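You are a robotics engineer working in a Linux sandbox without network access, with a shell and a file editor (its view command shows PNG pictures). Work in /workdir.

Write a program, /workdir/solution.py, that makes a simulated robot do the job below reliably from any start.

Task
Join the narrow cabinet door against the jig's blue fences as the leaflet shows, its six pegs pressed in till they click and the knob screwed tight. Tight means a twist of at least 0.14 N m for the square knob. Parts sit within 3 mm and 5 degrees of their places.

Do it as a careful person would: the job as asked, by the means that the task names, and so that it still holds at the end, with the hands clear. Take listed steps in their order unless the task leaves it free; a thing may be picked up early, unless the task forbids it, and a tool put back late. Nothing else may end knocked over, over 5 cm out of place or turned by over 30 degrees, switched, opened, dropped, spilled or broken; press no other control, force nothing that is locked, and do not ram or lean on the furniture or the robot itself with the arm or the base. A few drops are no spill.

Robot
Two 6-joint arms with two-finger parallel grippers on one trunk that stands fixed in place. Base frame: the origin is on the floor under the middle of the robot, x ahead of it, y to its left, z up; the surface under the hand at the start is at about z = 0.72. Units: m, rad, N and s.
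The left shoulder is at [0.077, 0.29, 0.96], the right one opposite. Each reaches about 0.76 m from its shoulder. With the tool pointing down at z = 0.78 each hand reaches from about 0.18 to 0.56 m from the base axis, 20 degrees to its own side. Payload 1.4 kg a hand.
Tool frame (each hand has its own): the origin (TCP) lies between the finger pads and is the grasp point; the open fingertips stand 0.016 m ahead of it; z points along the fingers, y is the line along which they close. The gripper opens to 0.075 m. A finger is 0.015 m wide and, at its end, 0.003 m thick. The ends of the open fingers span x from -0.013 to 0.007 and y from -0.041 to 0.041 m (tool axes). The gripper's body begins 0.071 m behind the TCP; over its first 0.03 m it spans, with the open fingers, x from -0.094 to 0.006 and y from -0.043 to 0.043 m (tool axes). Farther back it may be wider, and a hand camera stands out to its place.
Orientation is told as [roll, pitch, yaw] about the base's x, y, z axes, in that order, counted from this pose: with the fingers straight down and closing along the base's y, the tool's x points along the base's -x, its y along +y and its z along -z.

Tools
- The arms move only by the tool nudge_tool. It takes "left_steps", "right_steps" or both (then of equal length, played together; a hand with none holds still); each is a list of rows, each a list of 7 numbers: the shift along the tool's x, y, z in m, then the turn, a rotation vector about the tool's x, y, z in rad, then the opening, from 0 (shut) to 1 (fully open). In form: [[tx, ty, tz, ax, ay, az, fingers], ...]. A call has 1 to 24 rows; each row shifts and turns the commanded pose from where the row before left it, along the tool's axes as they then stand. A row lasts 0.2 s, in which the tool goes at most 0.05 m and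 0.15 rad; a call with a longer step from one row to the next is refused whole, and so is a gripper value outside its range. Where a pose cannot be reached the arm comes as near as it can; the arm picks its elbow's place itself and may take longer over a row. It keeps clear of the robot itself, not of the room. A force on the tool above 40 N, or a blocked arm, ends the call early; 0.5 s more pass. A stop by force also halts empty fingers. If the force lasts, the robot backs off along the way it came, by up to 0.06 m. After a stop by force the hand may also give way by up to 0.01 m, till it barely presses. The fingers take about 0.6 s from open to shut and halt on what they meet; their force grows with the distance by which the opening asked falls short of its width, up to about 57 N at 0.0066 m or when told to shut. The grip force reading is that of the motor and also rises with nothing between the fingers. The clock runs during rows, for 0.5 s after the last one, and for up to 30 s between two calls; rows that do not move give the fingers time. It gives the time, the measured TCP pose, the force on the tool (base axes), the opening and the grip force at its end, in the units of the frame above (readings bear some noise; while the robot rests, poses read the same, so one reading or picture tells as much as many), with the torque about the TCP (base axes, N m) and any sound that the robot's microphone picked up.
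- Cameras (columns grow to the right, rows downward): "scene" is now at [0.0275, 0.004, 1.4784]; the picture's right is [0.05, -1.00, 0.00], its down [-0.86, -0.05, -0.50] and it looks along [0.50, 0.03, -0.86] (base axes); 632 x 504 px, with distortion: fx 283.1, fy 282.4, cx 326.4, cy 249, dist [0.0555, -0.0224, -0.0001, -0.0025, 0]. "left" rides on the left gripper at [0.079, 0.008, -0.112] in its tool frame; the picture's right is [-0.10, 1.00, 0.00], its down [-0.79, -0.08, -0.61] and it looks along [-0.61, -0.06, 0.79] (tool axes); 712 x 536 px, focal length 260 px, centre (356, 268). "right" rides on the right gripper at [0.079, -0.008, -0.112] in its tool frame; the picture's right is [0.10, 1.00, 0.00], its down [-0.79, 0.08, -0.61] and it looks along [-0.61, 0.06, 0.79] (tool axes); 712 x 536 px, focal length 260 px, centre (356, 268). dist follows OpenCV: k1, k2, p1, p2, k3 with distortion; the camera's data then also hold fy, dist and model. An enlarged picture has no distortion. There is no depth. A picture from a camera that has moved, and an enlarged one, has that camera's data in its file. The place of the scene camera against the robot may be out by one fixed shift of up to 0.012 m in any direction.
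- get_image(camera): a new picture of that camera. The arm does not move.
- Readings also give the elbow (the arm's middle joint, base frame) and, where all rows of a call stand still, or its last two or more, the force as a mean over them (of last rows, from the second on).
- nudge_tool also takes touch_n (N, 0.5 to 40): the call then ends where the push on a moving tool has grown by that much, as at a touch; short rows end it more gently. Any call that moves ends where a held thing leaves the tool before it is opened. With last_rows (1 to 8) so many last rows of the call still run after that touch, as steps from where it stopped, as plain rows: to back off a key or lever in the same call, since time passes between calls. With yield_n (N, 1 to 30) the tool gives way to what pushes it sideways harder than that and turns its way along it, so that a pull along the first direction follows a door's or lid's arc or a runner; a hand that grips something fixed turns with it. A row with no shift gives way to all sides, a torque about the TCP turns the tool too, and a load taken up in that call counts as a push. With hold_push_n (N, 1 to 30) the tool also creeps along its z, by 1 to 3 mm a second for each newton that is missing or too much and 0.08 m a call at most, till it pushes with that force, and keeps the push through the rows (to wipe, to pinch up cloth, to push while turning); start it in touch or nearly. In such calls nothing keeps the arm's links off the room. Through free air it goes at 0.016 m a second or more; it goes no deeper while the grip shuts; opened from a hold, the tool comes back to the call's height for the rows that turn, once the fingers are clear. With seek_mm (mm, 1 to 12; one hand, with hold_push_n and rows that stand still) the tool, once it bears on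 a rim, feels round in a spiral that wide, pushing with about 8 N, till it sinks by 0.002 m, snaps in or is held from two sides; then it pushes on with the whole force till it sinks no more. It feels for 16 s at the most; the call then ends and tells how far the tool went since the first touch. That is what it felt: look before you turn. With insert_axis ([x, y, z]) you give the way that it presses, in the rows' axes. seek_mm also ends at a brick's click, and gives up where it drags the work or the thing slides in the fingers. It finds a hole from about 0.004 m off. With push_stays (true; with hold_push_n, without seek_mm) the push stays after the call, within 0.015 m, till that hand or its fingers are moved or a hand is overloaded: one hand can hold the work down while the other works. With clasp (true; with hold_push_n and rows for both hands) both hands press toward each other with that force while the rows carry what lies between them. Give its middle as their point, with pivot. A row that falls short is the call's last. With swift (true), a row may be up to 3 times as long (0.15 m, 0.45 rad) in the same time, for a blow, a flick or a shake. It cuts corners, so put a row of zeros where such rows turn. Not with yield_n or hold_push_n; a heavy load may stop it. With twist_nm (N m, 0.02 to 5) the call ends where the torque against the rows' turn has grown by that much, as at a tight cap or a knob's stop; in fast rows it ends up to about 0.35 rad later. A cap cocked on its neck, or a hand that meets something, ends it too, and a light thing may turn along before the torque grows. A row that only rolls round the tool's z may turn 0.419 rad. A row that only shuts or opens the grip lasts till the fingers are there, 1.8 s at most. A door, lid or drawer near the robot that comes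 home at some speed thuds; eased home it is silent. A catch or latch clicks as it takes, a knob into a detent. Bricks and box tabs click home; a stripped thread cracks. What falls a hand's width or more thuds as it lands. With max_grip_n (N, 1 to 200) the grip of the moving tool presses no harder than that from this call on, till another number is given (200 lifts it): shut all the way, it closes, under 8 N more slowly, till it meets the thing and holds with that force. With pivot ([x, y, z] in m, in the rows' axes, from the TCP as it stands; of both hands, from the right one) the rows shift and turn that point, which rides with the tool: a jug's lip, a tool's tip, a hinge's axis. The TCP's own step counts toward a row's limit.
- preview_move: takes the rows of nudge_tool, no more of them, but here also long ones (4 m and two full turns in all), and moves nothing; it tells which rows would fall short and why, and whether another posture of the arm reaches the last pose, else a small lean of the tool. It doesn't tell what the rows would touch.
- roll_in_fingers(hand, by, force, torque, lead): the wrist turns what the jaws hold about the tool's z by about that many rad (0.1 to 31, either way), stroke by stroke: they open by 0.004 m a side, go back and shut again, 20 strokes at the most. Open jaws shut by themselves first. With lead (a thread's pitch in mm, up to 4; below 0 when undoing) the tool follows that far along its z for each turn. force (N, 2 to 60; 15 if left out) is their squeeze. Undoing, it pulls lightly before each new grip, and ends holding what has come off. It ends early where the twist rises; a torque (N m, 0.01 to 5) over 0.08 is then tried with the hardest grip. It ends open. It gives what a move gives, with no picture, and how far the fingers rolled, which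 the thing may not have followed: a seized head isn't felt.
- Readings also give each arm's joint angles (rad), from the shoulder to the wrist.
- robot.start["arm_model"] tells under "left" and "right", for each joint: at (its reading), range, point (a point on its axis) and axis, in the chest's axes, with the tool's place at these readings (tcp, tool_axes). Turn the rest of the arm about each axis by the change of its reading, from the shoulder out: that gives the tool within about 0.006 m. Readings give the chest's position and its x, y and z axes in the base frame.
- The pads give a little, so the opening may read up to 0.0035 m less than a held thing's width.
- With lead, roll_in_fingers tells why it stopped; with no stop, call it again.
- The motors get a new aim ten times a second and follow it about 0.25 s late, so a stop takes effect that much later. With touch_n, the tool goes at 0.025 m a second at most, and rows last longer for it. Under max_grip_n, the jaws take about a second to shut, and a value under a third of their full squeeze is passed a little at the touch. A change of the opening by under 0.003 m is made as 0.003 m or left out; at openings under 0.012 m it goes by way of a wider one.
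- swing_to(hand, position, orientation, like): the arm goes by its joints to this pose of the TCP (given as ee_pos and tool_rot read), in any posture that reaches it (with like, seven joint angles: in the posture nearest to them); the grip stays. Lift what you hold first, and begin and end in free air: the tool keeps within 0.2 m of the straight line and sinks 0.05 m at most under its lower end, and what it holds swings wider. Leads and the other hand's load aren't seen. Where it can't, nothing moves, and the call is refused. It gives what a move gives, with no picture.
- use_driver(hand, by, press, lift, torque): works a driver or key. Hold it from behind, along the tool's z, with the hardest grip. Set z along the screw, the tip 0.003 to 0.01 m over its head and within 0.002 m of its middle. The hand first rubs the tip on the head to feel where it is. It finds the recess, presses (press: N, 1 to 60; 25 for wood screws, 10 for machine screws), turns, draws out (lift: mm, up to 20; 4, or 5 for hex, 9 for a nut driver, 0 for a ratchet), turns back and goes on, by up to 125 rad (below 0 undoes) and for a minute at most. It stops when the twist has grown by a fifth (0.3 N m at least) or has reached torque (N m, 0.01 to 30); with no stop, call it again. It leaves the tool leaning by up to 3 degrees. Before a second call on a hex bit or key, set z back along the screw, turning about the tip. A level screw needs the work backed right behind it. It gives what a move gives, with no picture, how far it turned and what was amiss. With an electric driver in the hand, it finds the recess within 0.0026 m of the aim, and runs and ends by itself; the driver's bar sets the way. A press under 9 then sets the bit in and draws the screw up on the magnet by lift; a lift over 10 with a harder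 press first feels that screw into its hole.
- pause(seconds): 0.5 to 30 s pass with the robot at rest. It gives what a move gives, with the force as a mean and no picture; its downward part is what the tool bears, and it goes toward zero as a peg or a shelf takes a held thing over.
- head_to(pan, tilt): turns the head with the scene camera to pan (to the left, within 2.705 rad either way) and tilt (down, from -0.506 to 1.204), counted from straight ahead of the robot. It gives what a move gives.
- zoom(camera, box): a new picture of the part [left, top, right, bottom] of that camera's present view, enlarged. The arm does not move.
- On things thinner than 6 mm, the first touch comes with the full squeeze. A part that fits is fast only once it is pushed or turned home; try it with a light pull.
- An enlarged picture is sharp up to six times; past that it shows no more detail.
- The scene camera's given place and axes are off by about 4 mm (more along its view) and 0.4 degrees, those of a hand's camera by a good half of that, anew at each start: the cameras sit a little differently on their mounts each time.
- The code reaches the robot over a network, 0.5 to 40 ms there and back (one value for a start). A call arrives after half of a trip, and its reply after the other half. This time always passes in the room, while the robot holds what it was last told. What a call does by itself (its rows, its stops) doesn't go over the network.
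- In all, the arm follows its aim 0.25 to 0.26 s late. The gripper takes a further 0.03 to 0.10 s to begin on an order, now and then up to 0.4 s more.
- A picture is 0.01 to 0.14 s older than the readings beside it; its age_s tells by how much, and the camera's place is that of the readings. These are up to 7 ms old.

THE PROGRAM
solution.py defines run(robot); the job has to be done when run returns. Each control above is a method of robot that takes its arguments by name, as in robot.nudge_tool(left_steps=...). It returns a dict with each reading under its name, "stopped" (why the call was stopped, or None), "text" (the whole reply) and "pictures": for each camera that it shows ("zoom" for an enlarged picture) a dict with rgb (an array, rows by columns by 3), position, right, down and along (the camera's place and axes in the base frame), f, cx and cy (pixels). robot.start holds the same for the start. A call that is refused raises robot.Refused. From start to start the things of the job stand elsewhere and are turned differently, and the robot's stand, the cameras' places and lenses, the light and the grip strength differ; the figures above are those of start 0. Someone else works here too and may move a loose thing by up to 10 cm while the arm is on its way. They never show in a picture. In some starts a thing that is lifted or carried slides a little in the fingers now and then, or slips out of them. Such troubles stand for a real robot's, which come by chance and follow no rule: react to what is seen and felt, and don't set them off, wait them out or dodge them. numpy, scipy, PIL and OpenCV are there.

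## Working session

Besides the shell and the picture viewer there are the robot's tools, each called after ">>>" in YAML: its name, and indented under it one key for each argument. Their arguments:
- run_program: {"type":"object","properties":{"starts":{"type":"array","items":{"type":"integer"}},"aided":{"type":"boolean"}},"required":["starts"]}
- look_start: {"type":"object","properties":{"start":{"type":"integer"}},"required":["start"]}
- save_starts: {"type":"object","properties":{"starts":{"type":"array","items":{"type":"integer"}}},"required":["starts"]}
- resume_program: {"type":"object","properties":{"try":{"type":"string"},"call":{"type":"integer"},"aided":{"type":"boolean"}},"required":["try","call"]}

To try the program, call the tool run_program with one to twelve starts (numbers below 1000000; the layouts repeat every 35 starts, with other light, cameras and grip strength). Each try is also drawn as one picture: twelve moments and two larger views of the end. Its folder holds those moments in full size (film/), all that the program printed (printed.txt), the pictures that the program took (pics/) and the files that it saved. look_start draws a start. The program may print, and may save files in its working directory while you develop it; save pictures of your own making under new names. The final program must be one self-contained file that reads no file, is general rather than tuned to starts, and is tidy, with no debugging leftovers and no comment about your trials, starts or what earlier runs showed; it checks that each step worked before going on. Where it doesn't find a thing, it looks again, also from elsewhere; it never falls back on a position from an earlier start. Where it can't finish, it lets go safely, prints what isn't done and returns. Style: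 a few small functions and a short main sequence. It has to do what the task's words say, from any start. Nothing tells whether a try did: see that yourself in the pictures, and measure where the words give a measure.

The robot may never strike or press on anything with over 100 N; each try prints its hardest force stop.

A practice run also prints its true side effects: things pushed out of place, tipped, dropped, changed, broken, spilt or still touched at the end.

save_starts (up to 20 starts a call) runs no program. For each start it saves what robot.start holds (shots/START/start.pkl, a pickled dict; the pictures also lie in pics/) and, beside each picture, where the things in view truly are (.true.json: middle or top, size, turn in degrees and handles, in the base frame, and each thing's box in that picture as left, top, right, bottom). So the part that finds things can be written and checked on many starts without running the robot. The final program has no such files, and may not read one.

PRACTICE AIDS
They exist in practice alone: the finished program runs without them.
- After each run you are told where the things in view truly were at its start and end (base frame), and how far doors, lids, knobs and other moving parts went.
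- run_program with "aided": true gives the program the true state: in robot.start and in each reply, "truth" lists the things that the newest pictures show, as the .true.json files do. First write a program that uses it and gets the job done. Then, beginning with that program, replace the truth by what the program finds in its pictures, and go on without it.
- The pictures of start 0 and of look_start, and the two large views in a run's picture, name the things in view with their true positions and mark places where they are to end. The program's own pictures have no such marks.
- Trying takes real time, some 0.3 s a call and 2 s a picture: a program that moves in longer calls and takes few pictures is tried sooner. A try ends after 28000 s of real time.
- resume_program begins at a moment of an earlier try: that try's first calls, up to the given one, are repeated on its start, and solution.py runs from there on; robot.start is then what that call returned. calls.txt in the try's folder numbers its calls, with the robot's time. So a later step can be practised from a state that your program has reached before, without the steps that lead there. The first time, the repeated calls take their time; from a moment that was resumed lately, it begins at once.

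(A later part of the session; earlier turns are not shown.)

```bash
cd /workdir && cat src/50_bench.py
```

```text
# ---------------------------------------------------------------- the bench and what lies on it

PARTS = ["stile", "stile", "rail", "rail", "knob rail", "panel", "panel", "knob", "holder"] + ["peg"] * 6
LOOKOUTS = [(x, y, TABLE) for x in (0.27, 0.45, 0.62) for y in (-0.45, -0.25, -0.05, 0.15, 0.35)]
DOOR_PLAY = sliding(0.002, 0.008)
TIP_SIDES = [(5.5, 16), (-5.2, 15), (-23.2, -6), (-70, -61), (6, -61), (6, -6)]


def finger_points():
    """Points on the edges of the finger on the +y side when shut, with the room that each needs."""
    corners = np.array([(x, np.interp(-z, (-16, 6, 61), (3.2, 6, 26)), z) for x, z in TIP_SIDES])
    shares = [np.linspace(0, 1, n, endpoint=False)[:, None] for n in (4, 8, 6, 1, 6, 8)]
    outer = np.vstack([a + (b - a) * share for a, b, share in zip(corners, np.roll(corners, -1, 0), shares)])
    points = np.vstack([outer, outer * (1, 0, 1)]) / 1000
    return points, np.interp(-points[:, 2], (0, 0.05), (0.0, 0.003))


FINGER_POINTS, FINGER_ROOM = finger_points()
BODY_POINTS = np.array(list(itertools.product((-94, -60, -25, 6), np.linspace(-43, 43, 7), (-71, -101)))) / 1000
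BODY_ROOM = np.interp(BODY_POINTS[:, 0], (-0.094, -0.025), (0.0115, 0.003))
STALK_POINTS = np.array([(79, -9, -114), (79, 9, -114), (60, 0, -119), (40, 0, -124), (20, 0, -129), (-44, 0, -140),
                         (-44, 0, -190)]) / 1000
STALK_ROOM = [0.017, 0.017, 0.01, 0.01, 0.01, 0.045, 0.055]


def hand_points(opening, body_room=BODY_ROOM):
    finger = FINGER_POINTS + (0, opening / 2, 0)
    return (np.vstack([finger, finger * (1, -1, 1), BODY_POINTS, STALK_POINTS]),
            np.r_[FINGER_ROOM, FINGER_ROOM, body_room, STALK_ROOM])


BASE_PLATE = block("base plate", -1, 0.19, -0.45, 0.45, 0.81, 0.92)


def plate_gaps(arm, q):
    """The room between the hand and the robot's own base plate, which the robot judges by its readings."""
    return clearance(arm.chain(q)[0], *hand_points(0.05, BODY_ROOM.clip(max=0.003)), [BASE_PLATE])


class Bench:
    """What is known about the table, the things on it and the arms.

    `focus` is the thing last handled, `play` how freely the closed frame may slide, and `whim` how much chance goes
    into the choice of a way.
    """

    def __init__(self, robot):
        self.robot, self.arms = robot, [Arm(robot, "left"), Arm(robot, "right")]
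        self.loose, self.joined, self.lost, self.mishaps = [], [], [], []
        self.active, self.focus, self.picture, self.play, self.whim = None, None, None, FIXED, 0.0
        for arm in self.arms:
            arm.park()
        for pan, tilt in ((0.0, 1.04), (0.1, 0.98), (-0.1, 1.1)):
            robot.head_to(pan=pan, tilt=tilt)
            self.scene = Picture(robot.get_image(camera="scene")["pictures"]["scene"])
            picture = self.head_picture()
            view = Overview(picture, picture.told, [TRUNK])
            self.jig = view.find_jig()
            if self.jig.match > 0.6:
                break
        else:
            raise Trouble("the jig is not in sight")
        self.leaflet, self.head = view.find_leaflet(self.jig), view.camera
        self.left = view.table_edge(apply(self.jig.pose, (-0.05, 0.05, 0)), (0, 1, 0))[1]
        self.furnish()
        self.find_loose(self.overview(picture, self.head, [TRUNK]))
        self.front = min(apply(thing.pose, thing.shape.skin)[:, 0].min() for thing in self.things)

    def overview(self, picture, camera, cover):
        return Overview(picture, camera, [self.leaflet, *cover], self.left)

    def furnish(self):
        self.furniture = [Thing("leaflet", self.leaflet.pose, LEAFLET_STAND),
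                          block("chest", self.jig.place[0] - 0.14, 2, self.left, 2, 0, TABLE + 0.125)]

    @property
    def things(self):
        """All that stands on the table."""
        held = [arm.held for arm in self.arms]
        return [thing for thing in (self.jig, *self.joined, *self.loose) if thing not in held]

    def head_zoom(self, points):
        pixels = self.scene.pixels(self.scene.told, points)
        middle = (pixels.min(0) + pixels.max(0)) / 2
        half = self.scene.size / 2 * max(1 / 6, ((np.ptp(pixels, axis=0) + 8) / self.scene.size).max())
        return self.robot.zoom(camera="scene", box=np.r_[middle - half, middle + half].tolist())["pictures"]["zoom"]

    def head_picture(self):
        tiles = itertools.product(((0.17, 0.45), (0.45, 0.83)), ((-0.6, -0.19), (-0.19, 0.19), (0.19, 0.6)))
        return mosaic([self.head_zoom(box(*xs, *ys, TABLE, TABLE)) for xs, ys in tiles])

    def missing(self):
        return list((Counter(PARTS) - Counter(thing.kind for thing in self.joined + self.loose)).elements())

    def find_loose(self, view):
        """Looks for the missing things: lying flat anywhere, and fallen near where one of their kind was lost."""
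        found = view.find_parts([kind for kind in self.missing() if kind != "peg"], self.things)
        lost = {thing.kind for thing in self.lost} - {"peg", "holder"}
        self.loose += [thing for thing in found if thing.kind not in lost]
        for kind in (kind for kind in self.missing() if kind in lost):
            rivals = [thing for thing in found
                      if thing.kind == kind and not any(overlap(thing, other) for other in self.things)]
            places = [thing.place for thing in self.lost if thing.kind == kind][-2:]
            self.loose += view.find_fallen(kind, places, rivals, self.things)
        self.loose += view.find_pegs(self.missing().count("peg"), self.things)
        debug("found", self, view)

    def find_door(self, picture):
        """Finds the closed frame as one piece, from its place at the fences outward, and then its front stile alone.

        Loose things that stand on the door have moved with it.
        """
        rail = next(thing for thing in self.joined if thing.kind == "knob rail")
        before, riders = rail.pose, [thing for thing in self.loose if self.stands_on_door(thing)]
        for thing in self.joined:
            thing.pose = thing.home
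        for things, scales in ((self.joined, (2, 8, 20)), ([self.joined[len(SLOTS) - 1]], (1, 4))):
            loose, cover = [(thing, FIXED) for thing in things], self.things_but(*things)
            fits = [Fit([picture], self.head, np.eye(4), FIXED, loose, cover, things, scale * DOOR_PLAY)
                    .search().refine() for scale in scales]
            fits[np.argmax([fit.overall - 0.003 * scale for fit, scale in zip(fits, scales)])].move_group()
        change = flat(*rail.place, wrap(heading(rail.pose) - heading(before), np.pi)) @ pose(-before[:3, 3])
        for thing in riders:
            thing.pose = change @ thing.pose

    def stands_on_door(self, thing):
        gap = clearance(thing.pose[None], thing.shape.skin, 0.0, self.joined)[0]
        return thing.place[2] > DOOR_TOP - 0.008 and gap < 0.006

    def survey(self, by_head=True):
        """Keeps the things that are still where they were, and looks for the others and the last one handled anew."""
        self.use(None)
        view = self.overview(self.head_picture(), self.head, [TRUNK])
        if self.play.size:
            self.find_door(view.picture)
        while 0 < len(self.joined) <= len(SLOTS) and not all(map(view.covers_board, self.joined)):
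            self.loose, self.play = self.loose + [self.joined.pop()], FIXED
        for thing in list(self.loose):
            if thing.kind == "peg" or thing is self.focus or not view.still_there(thing, self.things):
                self.loose.remove(thing)
                self.lost.append(thing)
        if by_head:
            self.find_loose(view)

    def search(self, kind):
        """Looks down with the hands' cameras on one part of the table after the other, till such a thing is found."""
        places = [thing.place for thing in self.lost if thing.kind == kind] or [self.blind_spot(kind)]
        for spot in sorted(LOOKOUTS, key=lambda spot: norm(np.subtract(spot, places[-1]))):
            with contextlib.suppress(Trouble):
                self.look_down_on(spot)
            if any(thing.kind == kind for thing in self.loose):
                return
        raise Trouble(f"no {kind} is in sight")

    @staticmethod
    def blind_spot(kind):
        """Where the head camera misses a thing most easily: a peg far off, a part behind the robot's base plate."""
        return (0.6, -0.3, 0) if kind == "peg" else (0.2, 0, 0)

    def look_down_on(self, spot):
        angles = np.array(list(itertools.product(range(-90, 91, 30), range(-10, 41, 10)))) * DEG
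        tools = np.array([pose(spot, tool_axes(*pair)) @ pose((-0.02, 0, -0.17)) for pair in angles])
        costs = 8 * angles[:, 1] - np.abs(angles[:, 0])
        arm, best = self.easiest(lambda arm: strain(self, arm, tools, 0.075, []) + costs)
        arm.opening = 0.075
        self.travel(arm, tools[best])
        self.look(arm)
        self.find_loose(self.overview(arm.wide_picture(), arm.pose @ arm.mount, gripper_things(arm.pose, arm.width)))

    def easiest(self, costs_for):
        """The arm and the option with the least cost."""
        costs = np.array([costs_for(arm) for arm in self.arms])
        side, best = np.unravel_index(costs.argmin(), costs.shape)
        if costs.min() == np.inf:
            raise Trouble("no hand gets there")
        return self.arms[side], best

    def inspect(self, part, root):
        """Parks the hands and measures a part against the jig in an enlarged picture of the head camera."""
        self.use(None)
        self.focus = part
        picture = Picture(self.head_zoom(apply(self.jig.pose, box(-0.165, 0.02, -0.35, 0.024, 0.012, 0.03))))
        if self.play.size:
            self.find_door(picture)
        else:
            doubt = sliding(0.0005, 0)
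            Fit([picture], self.head, np.eye(4), doubt, [(part, root)], self.things_but(part)).search().keep()
        loose = [(part, root), (self.jig, FIXED)]
        loose += [(thing, self.looseness(thing)) for thing in self.joined if thing is not part]
        fit = Fit([picture], self.head, np.eye(4), spread(0.0005, 0.0005, 0.0005, 0, 0, 0.001), loose,
                  group=self.joined, play=self.play).refine((4, 3, 3, 2))
        debug("inspect", fit, part)
        if fit.matches[0] < 0.5:
            raise Trouble(f"the {part.kind} is not where it should be")
        fit.keep()

    def fasten(self, thing, home):
        """Notes that the thing is now a part of the door."""
        self.loose, self.mishaps, thing.home = [other for other in self.loose if other is not thing], [], home
        self.joined.append(thing)
        for arm in self.arms:
            arm.clicked = False

    def wariness(self, arm, tools):
        """A cost for poses of the hand like those in which this step has gone wrong."""
        scale = 1 / np.array([0.05, 0.05, np.inf, 0.3, 0.3, 0.3])
        return sum(8 * np.exp(-norm(twist_to(T, tools) * scale) ** 2) for other, T in self.mishaps if other is arm)

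    def any(self, kind):
        """A loose thing of this kind."""
        if all(thing.kind != kind for thing in self.loose):
            self.search(kind)
        return next(thing for thing in self.loose if thing.kind == kind)

    def things_but(self, *these):
        return [thing for thing in self.things if thing not in these]

    def obstacles(self, *ignore):
        return self.things_but(*ignore) + self.furniture + [TABLE_TOP]

    def use(self, arm):
        """Only one arm at a time is over the table."""
        if self.active not in (None, arm):
            self.active.park()
        self.active = arm

    def room(self, tools, opening, ignore=()):
        """How far a hand stays from everything at each of these poses."""
        return clearance(tools, *hand_points(opening), self.obstacles(*ignore))

    def gaps(self, tools, arm):
        """The same for this arm's hand as it is, with what it holds."""
        gaps = self.room(tools, max(arm.opening, arm.width))
        if arm.held:
            load = apply(inverse(arm.hold), arm.held.shape.skin)
            gaps = np.minimum(gaps, clearance(tools, load, 0.0, self.obstacles()))
        return gaps

    def heights(self, arm, tools):
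        """The least heights at which the hand passes over everything along these poses, with gentle slopes."""
        lifts = np.arange(0, 0.16, 0.007)
        gaps = self.gaps(shifted(tools, lifts[:, None, None] * UP).reshape(-1, 4, 4), arm).reshape(len(lifts), -1)
        needed = tools[:, 2, 3] + lifts[(gaps >= np.minimum(0.012, gaps.max(0) - 0.001)).argmax(0)]
        legs = twist_to(tools[:-1], tools[1:])
        way = np.r_[0, np.cumsum(norm(legs[:, :2]) + 0.1 * norm(legs[:, 3:]))]
        apart = (np.abs(way - way[:, None]) - 0.02).clip(0)
        return np.maximum(tools[:, 2, 3], np.where(needed > tools[:, 2, 3], needed - 0.6 * apart, 0).max(1))

    def passage(self, arm, target, end, detour):
        """The joints' way to the target, bowed aside by the detour and lifted over everything, and its least gap."""
        here, best = arm.pose, (0.0, None)
        across = np.linspace(arm.q, end, int(max(np.abs(end - arm.q).max(), 8 * norm(detour)) / 0.025) + 2)
        level = shifted(arm.true(across)[0], np.outer(np.sin(np.linspace(0, np.pi, len(across))), detour))
        level[:, 2, 3] = np.maximum(level[:, 2, 3] * (not arm.held), np.linspace(here[2, 3], target[2, 3], len(level)))
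        heights = self.heights(arm, level)
        for lift in (0.0, 0.015, 0.03, 0.05, 0.08, 0.12, 0.18):
            level[:, 2, 3] = np.maximum(heights, min(here[2, 3], target[2, 3]) + lift)
            up, down = arm.solve(straight(here, level[0]), arm.q)[0], arm.solve(straight(level[-1], target), end)[0]
            path = np.vstack([up, arm.solve(level, across, 8)[0], down])
            gaps = np.minimum(self.gaps(arm.true(path)[0], arm), plate_gaps(arm, path) + 0.005)
            gap = gaps[len(up):-len(down)].min()
            legs_free = gaps[:len(up)].min() > min(0, gaps[0]) - 0.002 and gaps[-len(down):].min() > 0
            if legs_free and gap > best[0] and np.abs(np.diff(path, axis=0)).max() < 0.3:
                best = gap, path
            if best[0] > 0.01:
                break
        return best

    def travel(self, arm, target):
        """Lifts the hand just enough to pass over everything, and brings it to the target."""
        self.use(arm)
        if not arm.held and arm.width > arm.opening + 0.02:
            arm.grip(arm.opening)
        (end, miss), best = arm.solve(target), (0.0, None)
        if miss > 0.003:
            raise Trouble("the place is out of reach")
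        for x, y in ((0, 0), (-0.08, 0), (-0.04, -0.08), (-0.04, 0.08), (0.06, 0)):
            best = max(best, self.passage(arm, target, end, np.array([x, y, 0])), key=lambda way: way[0])
            if best[0] > 0.006:
                break
        if best[0] < 0.001:
            raise Trouble("there is no free way")
        if not arm.follow(best[1], 0.4 if arm.held else 0.9):
            raise Trouble("the hand was stopped on its way")

    def look(self, arm, focus=None, root=FIXED, close=None):
        """Fits the things in the hand's picture, and in one enlarged around the close points; the arm learns from it.

        Tells how well the focus matched.
        """
        self.picture = arm.picture()
        pictures = [self.picture] + ([] if close is None else [arm.picture(close, 0.012)])
        tool, loose = arm.pose, [(focus, root)] if focus else []
        for thing in self.things:
            pixels = self.picture.pixels(tool @ arm.mount, apply(thing.pose, thing.shape.points))
            size = thing.shape.radius * self.picture.f / norm(thing.place - tool[:3, 3])
            if thing is not focus and self.picture.within(pixels).mean() > 0.05 and size > 20:
                loose.append((thing, FIXED))
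        if not loose:
            return 0.0
        cover = [self.leaflet, *gripper_things(tool, arm.width)]
        if arm.held:
            arm.held.pose = tool @ inverse(arm.hold)
            cover.append(arm.held)
        rough = Fit(pictures, tool, arm.mount, arm.doubt(arm.q), loose, cover, self.joined, self.play).search()
        loose = [(thing, root if thing in (focus, self.jig) else self.looseness(thing)) for thing, root in loose]
        fit = Fit(pictures, tool, arm.mount, arm.doubt(arm.q), loose, cover, self.joined, self.play)
        fit.guess[:len(rough.guess)] = rough.guess
        fit.refine()
        debug("look", fit, arm, focus)
        if fit.overall < 0.45:
            return 0.0
        arm.learn(arm.q, fit)
        fit.move_group()
        if focus and fit.matches[0] > 0.45:
            focus.pose = fit.poses()[1]
        return fit.matches[0] if focus else fit.overall

    def looseness(self, thing):
        shift = 0.0005 if thing in self.joined else 0.001
        return sliding(shift, min(0.03, 0.6 * shift / thing.shape.radius))

    def calibrate(self, arm):
        """A few looks at the jig from different sides teach the arm its errors."""
        middle = apply(self.jig.pose, (-0.11, -0.165 + 0.04 * arm.sign, 0))
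        ahead = np.arctan2(*(middle - arm.pivots[0])[1::-1])
        views = [((-0.05, 0, 0.17), 0, 12), ((-0.02, 0.05, 0.11), -0.7, 25), ((-0.05, -0.05, 0.1), 0.7, 15),
                 ((-0.03, 0, 0.08), 0, 30)]
        mounted, good = False, 0
        for offset, yaw, tilt in views * 2:
            tilts = tilt + np.arange(-20, 31, 5)
            targets = np.array([pose(middle + offset, tool_axes(ahead + yaw, angle * DEG)) for angle in tilts])
            costs = strain(self, arm, targets, 0.075, []) + 0.04 * np.abs(tilts - tilt)
            with contextlib.suppress(Trouble):
                self.travel(arm, targets[costs.argmin()])
                mounted = mounted or arm.find_mount()
                good += self.look(arm) > 0.6
            if mounted and good == len(views):
                return
        raise Trouble(f"the {arm.side} camera does not match what it sees")
```

```bash
cd /workdir && cat src/60_carry.py
```

```text
# ---------------------------------------------------------------- picking up and putting down

HOVER = 0.035
SQUEEZE = 35
RESTS = {"peg": [on_side(0.007)], "knob": [np.eye(4), on_side(0.015)]}
TILTS = np.r_[-40, -37, -33, -28, -20:41:10, 45, 50, 54] * DEG
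Grip = namedtuple("Grip", "hold width opening cost square")


@functools.cache
def pinch(tilt, depth):
    """A point of the pad near its tip and this high above its lowest corner, from the tool's origin."""
    axes = tool_axes(0, tilt)
    corners = np.array([(x, 0, z) for x, z in TIP_SIDES]) @ axes.T / 1000
    level = corners[:, 2].min() + depth
    back, front = sorted((a + (b - a) * (level - a[2]) / (b[2] - a[2]) for a, b in zip(corners, np.roll(corners, 1, 0))
                          if (a[2] < level) != (b[2] < level)), key=lambda end: end @ axes[:, 2])
    return front + (back - front) * min(0.5, 0.007 / norm(back - front))


def hand_at(point, across, tilt, depth):
    """The hand with its pads at the point, closing along the line across, and tilted about that line."""
    ahead = np.cross(across, UP) / norm(across[:2])
    axes = np.c_[ahead, across, np.cross(ahead, across)]
    return pose(point - axes @ pinch(tilt, depth), axes @ tool_axes(0, tilt))


def level_line(yaw):
    return np.array([np.cos(yaw), np.sin(yaw), 0])


def on_head(thing):
    return thing.kind == "peg" and thing.pose[2, 2] < -0.93


def lies_on_door(peg):
    return peg.place[2] > DOOR_TOP - 0.003 and abs(peg.pose[2, 2]) <= 0.93


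def peg_spots(peg):
    """Where the fingers may meet a peg: point, the line along which they close, its width, the pads' depth, a cost.

    Standing pegs are taken first, while holes within the same arm's reach are left.
    """
    upright = peg.pose[2, 2]
    if abs(upright) > 0.93:
        return [(peg.place + 0.001 * UP, level_line(k * 15 * DEG), 0.014, 0.004, -4 * upright) for k in range(24)]
    lines = [level_line(np.arctan2(peg.pose[0, 2], -peg.pose[1, 2]) + k * 15 * DEG) for k in range(24)]
    spots = [(apply(peg.pose, (0, 0, 0.0036)), lines[k], 0.014, 0.0056, 0) for k in (0, 12)]
    if abs(upright) < 0.25:
        skewed = [k for k in range(24) if 0 < abs(wrap(k, 12)) < 5]
        spots += [(apply(peg.pose, (0, 0, -0.006)), lines[k], 0.022, 0.0056, 12) for k in (6, 18)]
        spots += [(peg.place, lines[k], 0.018, 0.0056, 14 + wrap(k, 12) ** 2) for k in skewed]
    if lies_on_door(peg):
        depths = (0.0045, 0.003, 0.0015, 0.0005)
        spots += [(peg.place, lines[k], 0.014, depth, 22 - 2500 * depth) for k in (0, 12) for depth in depths]
    return spots


def part_spots(part):
    """The same for the other things; one that does not lie flat may also be taken with less of the pads."""
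    spots = {"stile": [((0, y, 0.01), 0, 0.042, 0.007, abs(y) * 40) for y in (0, -0.025, 0.025, -0.06, 0.06)],
             "panel": [((0, y, 0.01), 0, 0.058, 0.0075, abs(y) * 30) for y in (0, -0.02, 0.02)],
             "rail": [((0, 0, 0.01), 90, 0.04, 0.007, 0), ((0, 0, 0.0165), 0, 0.046, 0.003, 7)],
             "knob": [((0, 0, 0.021), yaw, 0.03, 0.007, 0) for yaw in (0, 90)]}[part.kind.split()[-1]]
    skews = (0,) if part.kind in ("stile", "panel") else (0, -15, 15, -30, 30)
    return [(apply(part.pose, point), part.pose[:3, :3] @ level_line((yaw + flip + skew) * DEG),
             width + abs(skew) / 2000, depth - less, cost + (skew != 0) * 15 + abs(skew) / 5 + 1000 * less)
            for point, yaw, width, depth, cost in spots for flip in (0, 180) for skew in skews
            for less in ((0,) if lies_flat(part.pose) or depth < 0.005 else (0, 0.004))]


def grips_of(thing):
    """All grips of the thing. Those that close square on it give a hold that is known well enough for joining it."""
    back, (spots, play) = inverse(thing.pose), (peg_spots, 0.007) if thing.kind == "peg" else (part_spots, 0.011)
    tilts = TILTS[np.abs(TILTS - 0.1) > 0.4] if on_head(thing) else TILTS
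    wary = 6 if thing.kind != "peg" else 30 * lies_on_door(thing)
    return [Grip(back @ hand_at(point, across, tilt, depth), width, width + play,
                 cost + (tilt - 0.3) ** 2 / 2 + wary * max(0, abs(tilt) - 0.6), cost < 10)
            for point, across, width, depth, cost in spots(thing) if abs(across[2]) < 0.7 for tilt in tilts]


def strain(bench, arm, tools, opening, ignore):
    """A cost for having the hand at each of these poses: endless out of reach or in collision."""
    costs = np.full(len(tools), np.inf)
    wrists = apply(tools, [(-0.044, 0, -0.19)])[:, 0]
    some = np.flatnonzero((norm(wrists - arm.pivots[0]) < 0.64) & (tools[:, 2, 2] < -0.4) & (tools[:, 2, 0] < 0.67))
    if len(some):
        q, miss = arm.solve(tools[some])
        some, q = some[miss < 3e-4], q[miss < 3e-4]
    if len(some):
        above, miss = arm.solve(shifted(tools[some], (HOVER + 0.01) * UP), q, 6)
        some, q, above = some[miss < 3e-4], q[miss < 3e-4], above[miss < 3e-4]
    if len(some):
        slack = np.minimum(q - arm.limits[0], arm.limits[1] - q)
        wide = [clearance(shifted(tools[some], lift * UP), *hand_points(opening), bench.furniture) - 0.003
                for lift in (0, HOVER + 0.01)]
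        wide += [plate_gaps(arm, q), plate_gaps(arm, above)]
        gaps = np.minimum(bench.room(tools[some], opening, ignore), np.min(wide, 0) / 6)
        costs[some] = np.where(gaps > 0, 4 * np.exp(-slack / 0.12).sum(1) + 12 * np.exp(-gaps.clip(0) / 0.001), np.inf)
    return costs


def strains(bench, arm, thing, grips, places):
    """The strain of each grip (rows) with the thing at each place (columns)."""
    costs = np.full((len(grips), len(places)), np.inf)
    for opening in {grip.opening for grip in grips}:
        rows = [k for k, grip in enumerate(grips) if grip.opening == opening]
        tools = places[None] @ np.array([grips[k].hold for k in rows])[:, None]
        costs[rows] = strain(bench, arm, tools.reshape(-1, 4, 4), opening, [thing]).reshape(len(rows), -1)
        costs[rows] += bench.wariness(arm, tools)
    return costs


def squared(kind, hold):
    """The hold once the shut fingers have turned the thing square to them; a peg's is then told from above."""
    across = np.arctan2(hold[1, 1], hold[0, 1])
    if kind != "peg":
        return flat(0, 0, 0, -wrap(across, np.pi / 2)) @ hold
    hold = flat(0, 0, 0, np.pi / 2 - across) @ hold
    return hold if hold[0, 2] < 0 else flat(0, 0, 0, np.pi) @ hold


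def leaning(kind, hold):
    """A peg that this hold can't lay flat is let go leaning, and topples: that pose, told from the lying one."""
    if kind != "peg":
        return np.eye(4)
    leans = pose(axes=turn(np.outer((0, 15, -15, 30, -28, 45, 55), (0, DEG, 0))))
    tools = on_side(0.0) @ leans @ hold
    lean = leans[((tools[:, 2, 2] < -0.55) & (tools[:, 2, 0] < 0.65)).argmax()]
    return shifted(lean, (-0.007 - apply(lean, SHAPES["peg"].skin)[:, 0].min(), 0, 0))


class Route:
    """Ways to bring a thing of some kind to one of the goals, if need be by putting it down and taking it anew."""

    def __init__(self, bench, kind, goals, goal_costs=0.0):
        self.bench, self.kind, self.goals = bench, kind, np.array(goals)
        self.goal_costs = goal_costs + bench.whim * RANDOM.random(len(goals))

    def to_goals(self, arm, thing, grips):
        costs = np.full((len(grips), len(self.goals)), np.inf)
        square = [k for k, grip in enumerate(grips) if grip.square]
        costs[square] = strains(self.bench, arm, thing, [grips[k] for k in square], self.goals)
        others = [other for other in self.bench.loose if other is not thing and other.kind != "holder"]
        return costs + np.where(clearance(self.goals, thing.shape.skin, 0.0, others) > 0, self.goal_costs, np.inf)

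    def stops(self, thing):
        """Free places on the table and on the jig's board, and for each what it costs to go on from there."""
        options = [self.stops_at(thing, rest) for rest in RESTS.get(self.kind, [np.eye(4)])]
        return [np.concatenate(column) for column in zip(*options)]

    def stops_at(self, thing, rest):
        bench = self.bench
        spots = [(x, y, TABLE) for x in np.arange(max(bench.front + 0.02, 0.25), bench.jig.place[0] - 0.03, 0.04)
                 for y in np.arange(-0.2, min(0.21, bench.left - 0.08), 0.05)]
        places = np.array([flat(*spot, yaw) @ rest for spot in spots for yaw in np.arange(12) * 30 * DEG])
        places = places[clearance(places, thing.shape.skin, 0.0, bench.things_but(thing) + bench.furniture) > 0.018]
        if self.kind not in ("peg", "stile"):
            more = np.array([bench.jig.pose @ flat(-0.115, y, BOARD - TABLE, yaw) @ rest
                             for y in np.arange(-0.32, -0.07, 0.04) for yaw in np.arange(12) * 30 * DEG])
            gaps = clearance(more, thing.shape.skin, 0.0, bench.things_but(thing, bench.jig))
            places = np.vstack([places, more[gaps > 0.012]])
        if not len(places):
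            raise Trouble("there is no room to put anything down")
        grips, onward = grips_of(Thing(self.kind, flat(0, 0, TABLE) @ rest)), np.full(len(places), np.inf)
        for arm in bench.arms:
            costs = self.to_goals(arm, thing, grips).min(1) + [grip.cost for grip in grips]
            best = [k for k in np.argsort(costs)[:8] if costs[k] < np.inf]
            if best:
                there = strains(bench, arm, thing, [grips[k] for k in best], places) + costs[best, None]
                onward = np.minimum(onward, there.min(0))
        return places, np.minimum(onward, 100 + 50 * norm(places[:, :2, 3] - (0.33, 0)))

    def first_grip(self):
        """The arm, thing and grip that begin the easiest way."""
        options = []
        for thing, arm in itertools.product(self.bench.loose, self.bench.arms):
            if thing.kind == self.kind:
                grips = grips_of(thing)
                costs = strains(self.bench, arm, thing, grips, thing.pose[None])[:, 0] + [grip.cost for grip in grips]
                costs += self.bench.whim * RANDOM.random(len(costs))
                best = [k for k in np.argsort(costs)[:40] if costs[k] < np.inf]
                grips = [self.as_held(grips[k]) for k in best], [grips[k] for k in best]
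                if best:
                    options.append((arm, thing, *grips, costs[best], self.to_goals(arm, thing, grips[0]).min(1)))
        if not options:
            return None
        if min((costs + onward).min() for *_, costs, onward in options) > 18:
            places, onward = self.stops(options[0][1])
            places, onward = places[np.argsort(onward)[:120]], np.sort(onward)[:120]
            for arm, thing, held, _, _, direct in options:
                laid = [grip._replace(hold=leaning(self.kind, grip.hold) @ grip.hold) for grip in held[:12]]
                by_stop = (strains(self.bench, arm, thing, laid, places) + onward).min(1) + 10
                direct[:12] = np.minimum(direct[:12], by_stop)
        arm, thing, _, grips, costs, onward = min(options, key=lambda o: (o[4] + o[5].clip(max=999)).min())
        debug("plan", self.kind, arm.side, (costs + onward.clip(max=999)).min(), costs[(costs + onward.clip(max=999)).argmin()])
        return arm, thing, grips[(costs + onward.clip(max=999)).argmin()]

    def as_held(self, grip):
        if self.kind == "peg" and not grip.square:
            return grip
        return grip._replace(hold=squared(self.kind, grip.hold), square=True)

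    def fetch(self):
        """Gives the arm that then holds such a thing, and the goal that it reaches best."""
        for _ in range(10):
            thing = self.bench.any(self.kind)
            first = self.first_grip()
            if first is None:
                draw_out(self.bench, thing)
            if first is None or not pick(self.bench, *first):
                continue
            arm, thing, grip = first
            held = [self.as_held(grip)._replace(hold=arm.hold)]
            costs = self.to_goals(arm, thing, held)[0]
            if costs.min() < 18:
                return arm, self.goals[costs.argmin()]
            places, onward = self.stops(thing)
            places = places @ leaning(self.kind, arm.hold)
            onward = onward + strains(self.bench, arm, thing, held, shifted(places, 0.002 * UP))[0]
            if costs.min() < onward.min() + 10:
                return arm, self.goals[costs.argmin()]
            put_down(self.bench, arm, places[onward.argmin()] if onward.min() < np.inf else arm.origin)
        raise Trouble(f"the {self.kind} could not be brought into reach")


def fingertip_at(point, axes, past):
    """The hand with the lowest edge of its shut fingers at the point; one that lies over reaches past it."""
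    spots = np.vstack([FINGER_POINTS, FINGER_POINTS * (1, -1, 1)]) @ axes.T
    return pose(point - spots[spots[:, 2] < spots[:, 2].min() + 0.0003].mean(0) + past * axes[:, 2] * (1, 1, 0), axes)


def fingertip_along(bench, thing, point, way):
    """The arm and its easiest poses for drawing a fingertip from the point along the way, perhaps straightening up."""
    angles = np.array([(yaw, tilt, roll, rise) for yaw in range(-90, 91, 15) for tilt in np.arange(-37.5, 61, 7.5)
                       for roll, rise in [(0, 21), (0, -14), *((roll, 0) for roll in range(-90, 91, 30))]]) * DEG
    past = 0.006 * (thing.kind == "peg" and not on_head(thing))
    tools = np.array([[fingertip_at(point + share * way, tool_axes(yaw, tilt + share * rise, roll), past)
                       for share in (0, 0.5, 1)] for yaw, tilt, roll, rise in angles])

    def costs_for(arm):
        costs = strain(bench, arm, tools[:, 0], 0.0, [])
        some = costs < np.inf
        costs[some] += strain(bench, arm, tools[some, 1:].reshape(-1, 4, 4), 0.0, [thing]).reshape(-1, 2).sum(1)
        costs = costs / 3 + np.abs(angles) @ (0, 2, 2, 8) + 2 * (arm is not bench.active)
        return costs + bench.wariness(arm, tools[:, 0])

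    arm, best = bench.easiest(costs_for)
    return arm, tools[best]


def ways_out(bench, thing):
    """Shifts that would bring the thing to where a grip reaches it; the best first."""
    radii, toll = ((0.012, 0.03, 0.05, 0.07, 0.09), 150) if thing.kind == "peg" else ((0.03, 0.05, 0.07, 0.09), 20)
    ways = np.vstack([ring(radius, 0, corners=12)[1:] for radius in radii])
    starts = np.array([flat(*thing.place, np.arctan2(y, x)) @ on_side(0.002) if on_head(thing) else thing.pose
                       for x, y, _ in ways])
    others, room = bench.things_but(thing) + bench.furniture, (0.25 * norm(ways)).clip(max=0.01)
    free = np.all([clearance(shifted(starts, share * ways), thing.shape.skin, 0.0, others) > share * room
                   for share in (0.3, 0.6, 1)], 0)
    grips = [grip for grip in grips_of(Thing(thing.kind, starts[0])) if grip.cost < 17]
    costs = np.min([strains(bench, arm, thing, grips, shifted(starts, ways)) for arm in bench.arms], 0)
    costs = (costs + [[grip.cost / 2] for grip in grips]).min(0)
    costs = np.where(free, costs + toll * norm(ways) + bench.whim * RANDOM.random(len(ways)), np.inf)
    return [ways[k] for k in np.argsort(costs)[:4] if costs[k] < np.inf]


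def touch_beside(thing, way, gap, depth):
    """Where a fingertip starts that pushes the thing this way at this depth below its top, and the fingertip's way."""
    along = way / norm(way)
    line = top_of(thing) - depth * UP - np.outer(np.arange(0, 0.2, 0.001), along)
    edge = line[(thing.shape.distance(apply(inverse(thing.pose), line)) > 0).argmax()]
    return edge - gap * along, way + gap * along


def touch_above(thing, way, ahead):
    """The same for a fingertip that drags the thing by its top."""
    return top_of(thing) + 0.003 * UP + ahead * way / norm(way), way


def top_of(thing):
    stud = 0.012 * (thing.kind == "knob rail")
    return np.r_[thing.place[:2], apply(thing.pose, thing.shape.skin)[:, 2].max() - stud]


def touches(thing, ways):
    """How a fingertip may move the thing: where it starts, its way, and how hard it presses down; the surest first.

    It topples a peg that is on its head, rolls a lying one, and pushes a part from behind or drags it by its top.
    """
    if on_head(thing):
        return [(*touch_beside(thing, 0.016 * way / norm(way), 0.012, 0.005), 0) for way in ways]
    if thing.kind == "peg":
        return [(*touch_above(thing, 0.014 * way / norm(way), -0.003), 4) for way in ways]
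    if thing.kind == "knob":
        return [(*touch_above(thing, way, -0.006), 9) for way in ways]
    return ([(*touch_beside(thing, way, gap, 0.01), 0) for gap in (0.005, 0.012) for way in ways]
            + [(*touch_above(thing, way, ahead), 9) for ahead in (-0.012, 0.012) for way in ways])


def draw_out(bench, thing):
    """Moves a thing that no grip reaches with a fingertip, and looks where it has got to."""
    for point, way, push in touches(thing, ways_out(bench, thing)):
        with contextlib.suppress(Trouble):
            arm, tools = fingertip_along(bench, thing, point, way)
            break
    else:
        raise Trouble(f"the {thing.kind} can't be taken")
    planned, arm.opening, bench.focus = thing.pose, 0.0, thing
    bench.travel(arm, in_sight(bench, arm, thing, shifted(tools[0], HOVER * UP)))
    find_again(bench, arm, thing)
    if norm(thing.place - planned[:3, 3]) > 0.008 or abs(thing.pose[2, 2] - planned[2, 2]) > 0.5:
        return
    lower(arm, shifted(tools[0], thing.place - planned[:3, 3]), force=4, tolerance=0.0007, beyond=0.008 * (push > 0))
    tools = shifted(tools, -arm.miss(tools[0]))
    if push:
        arm.drag(tools[1:], push)
    else:
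        arm.move(*tools[1:], pace=0.15, touch_n=12)
    debug("drawn", arm.side, thing.kind, push, way * 1000, round(np.arccos(-tools[0][2, 2]) / DEG), arm.miss(tools[-1]) * 1000, arm.force)
    thing.pose = shifted(thing.pose, (way - arm.miss(tools[-1])) * (0.6, 0.6, 0))
    arm.rise(HOVER)
    if thing.kind == "peg":
        find_again(bench, arm, thing)
    else:
        bench.survey()


def lower(arm, target, point=(0, 0, 0), force=8, tolerance=0.001, beyond=0.0):
    """Straight down till a point that rides on the tool is where the target has it; the last of the way slowly."""
    if not arm.move(shifted(target, 0.007 * UP), pace=0.3, touch_n=16):
        raise Trouble("the hand met something on its way down")
    arm.creep(apply(target, point) - beyond * UP, point, force, tolerance)


def pick(bench, arm, thing, grip):
    """Takes the thing and lifts it; tells False if a close look shows that it lies otherwise than planned."""
    planned = hover(bench, arm, thing, grip)
    find_again(bench, arm, thing)
    change = twist_to(planned, thing.pose @ grip.hold)
    if norm(change[:3]) > 0.008 or norm(change[3:]) > 0.25:
        return False
    close_on(bench, arm, thing, grip)
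    arm.origin = arm.pose @ inverse(arm.hold)
    arm.rise(0.018)
    check_hold(arm)
    return True


def hover(bench, arm, thing, grip):
    """Brings the open hand over the grip, high enough for its camera to see the thing."""
    arm.opening, bench.focus = min(0.075, grip.opening + 0.016 * (thing.kind == "peg")), thing
    bench.travel(arm, in_sight(bench, arm, thing, shifted(thing.pose @ grip.hold, (HOVER + 0.01) * UP)))
    return thing.pose @ grip.hold


def in_sight(bench, arm, thing, tool):
    """The tool's pose, raised if need be till nothing is between its camera and the thing."""
    eye, middle = (tool @ arm.mount)[:3, 3], thing.place + (0.001 if thing.kind == "peg" else 0.015) * UP
    for lift in np.arange(0, 0.1, 0.015):
        if not hidden(middle[None], eye + lift * UP, bench.things_but(thing))[0]:
            return shifted(tool, lift * UP)
    return tool


def close_on(bench, arm, thing, grip):
    """Lowers the open fingers round the thing and shuts them."""
    target = thing.pose @ grip.hold
    gaps = [bench.room(target[None], grip.opening + extra, [thing])[0] for extra in (0, 0.005, 0.01)]
    arm.opening = min(0.075, grip.opening + 0.005 * (np.array(gaps[1:]) > min(gaps[0], 0.002) - 1e-4).sum())
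    arm.move(shifted(target, 0.025 * (UP - target[2, 1] * target[:3, 1])))
    if thing.kind == "peg":
        lower(arm, shifted(target, 0.008 * UP))
        lying = abs(thing.pose[2, 2]) < 0.93
        bench.look(arm, thing, sliding(0.001, 0.05 * lying), apply(thing.pose, thing.shape.points))
        target = thing.pose @ grip.hold
        arm.creep(target[:3, 3], force=4.5)
    else:
        lower(arm, target)
    debug("grasp", arm, thing, target)
    if norm(arm.miss(target)) > 0.004:
        raise Trouble(f"the fingers don't get round the {thing.kind}")
    if arm.force[2] > 4.5:
        arm.ease()
    if not grip.square:
        arm.grip(0.0, max_grip_n=5)
    arm.grip(0.0, max_grip_n=SQUEEZE)
    arm.held, arm.hold, arm.origin = thing, inverse(thing.pose) @ arm.pose, None
    if thing.kind != "peg" or grip.square:
        arm.hold = squared(thing.kind, arm.hold)
    if thing.kind != "peg":
        thing.pose = arm.pose @ inverse(arm.hold)
    arm.hold = arm.hold @ pose((0, inverse(arm.hold)[1, 3] - inverse(grip.hold)[1, 3], 0))


def find_again(bench, arm, thing, doubt=0.003):
    """Makes the thing's pose exact with the hand's camera."""
    if thing.kind == "peg":
        return find_peg_again(bench, arm, thing)
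    root = sliding(doubt, 0.8 * doubt / thing.shape.radius) if lies_flat(thing.pose) else tumbling(thing, 0.7 * doubt)
    if bench.look(arm, thing, root) < 0.5:
        raise Trouble(f"the {thing.kind} is not where it was")


def find_peg_again(bench, arm, peg):
    bench.look(arm)
    view = Overview(bench.picture, arm.pose @ arm.mount, gripper_things(arm.pose, arm.width))
    seen = view.peg_near(peg.place, [thing for thing in bench.things if thing is not peg])
    debug("peg", view, peg, seen)
    if seen.match < 0.5:
        return find_outline(bench, arm, peg)
    if seen.pose[2, 2] * peg.pose[2, 2] > 0.93:
        seen.pose = pose(seen.place, peg.pose[:3, :3])
    peg.pose = seen.pose


def find_outline(bench, arm, peg):
    """Against the light a peg has no colour, but its outline shows."""
    close = peg.place + ring(0.02, 0)
    if bench.look(arm, peg, sliding(0.003, 0.25 * (abs(peg.pose[2, 2]) < 0.93)), close) < 0.65:
        raise Trouble("the peg is not where it was")


def check_hold(arm):
    """Sees how the thing sits in the fingers, and whether it has slid down. A peg is too small to show its distance."""
    if arm.width < 0.003:
        arm.lose()
    thing = Thing(arm.held.kind, inverse(arm.hold))
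    picture = arm.picture(apply(arm.pose @ thing.pose, thing.shape.points), 0.008)
    fingers, down = gripper_things(np.eye(4), arm.width), np.r_[-arm.pose[2, :3], 0, 0, 0]
    loose = min(0.03, 0.001 / thing.shape.radius)
    root = spread(0.001, 0.0005, 0.001, 0.4 * loose, max(0.025, loose), max(0.015, 0.5 * loose))
    if thing.kind == "peg":
        sight = (thing.place - arm.mount[:3, 3]) / norm(thing.place - arm.mount[:3, 3])
        root[:3] -= 0.9 * np.outer(sight, sight @ root[:3])
    scales = np.array([1, 2, 2, 3, 3, 4, 6])
    fits = [Fit([picture], np.eye(4), arm.mount, FIXED, [(thing, np.c_[root * scale, down * 0.001 * (scale - 1)])],
                fingers).search().refine() for scale in scales]
    unlikely = 0.01 * scales + (0.12 if thing.kind == "peg" else 0.03) * (scales > 1)
    fit = fits[np.argmax([fit.matches[0] for fit in fits] - unlikely)]
    debug("hold", fit, arm, thing)
    if fit.matches[0] > 0.55:
        arm.hold = inverse(fit.poses()[1])


def put_down(bench, arm, goal):
    thing = arm.held
    bench.travel(arm, shifted(goal @ arm.hold, (HOVER - 0.01) * UP))
    check_hold(arm)
    bench.look(arm)
    target, middle = goal @ arm.hold, inverse(arm.hold)[:3, 3]
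    lower(arm, target, middle, 3, beyond=0.005)
    debug("put", arm, thing, goal)
    thing.pose = shifted(goal, -arm.miss(target, middle) * (1, 1, 0))
    let_go(arm)


def let_go(arm):
    arm.grip(arm.width + 0.008)
    arm.held = arm.origin = None
    arm.rise(HOVER)
```

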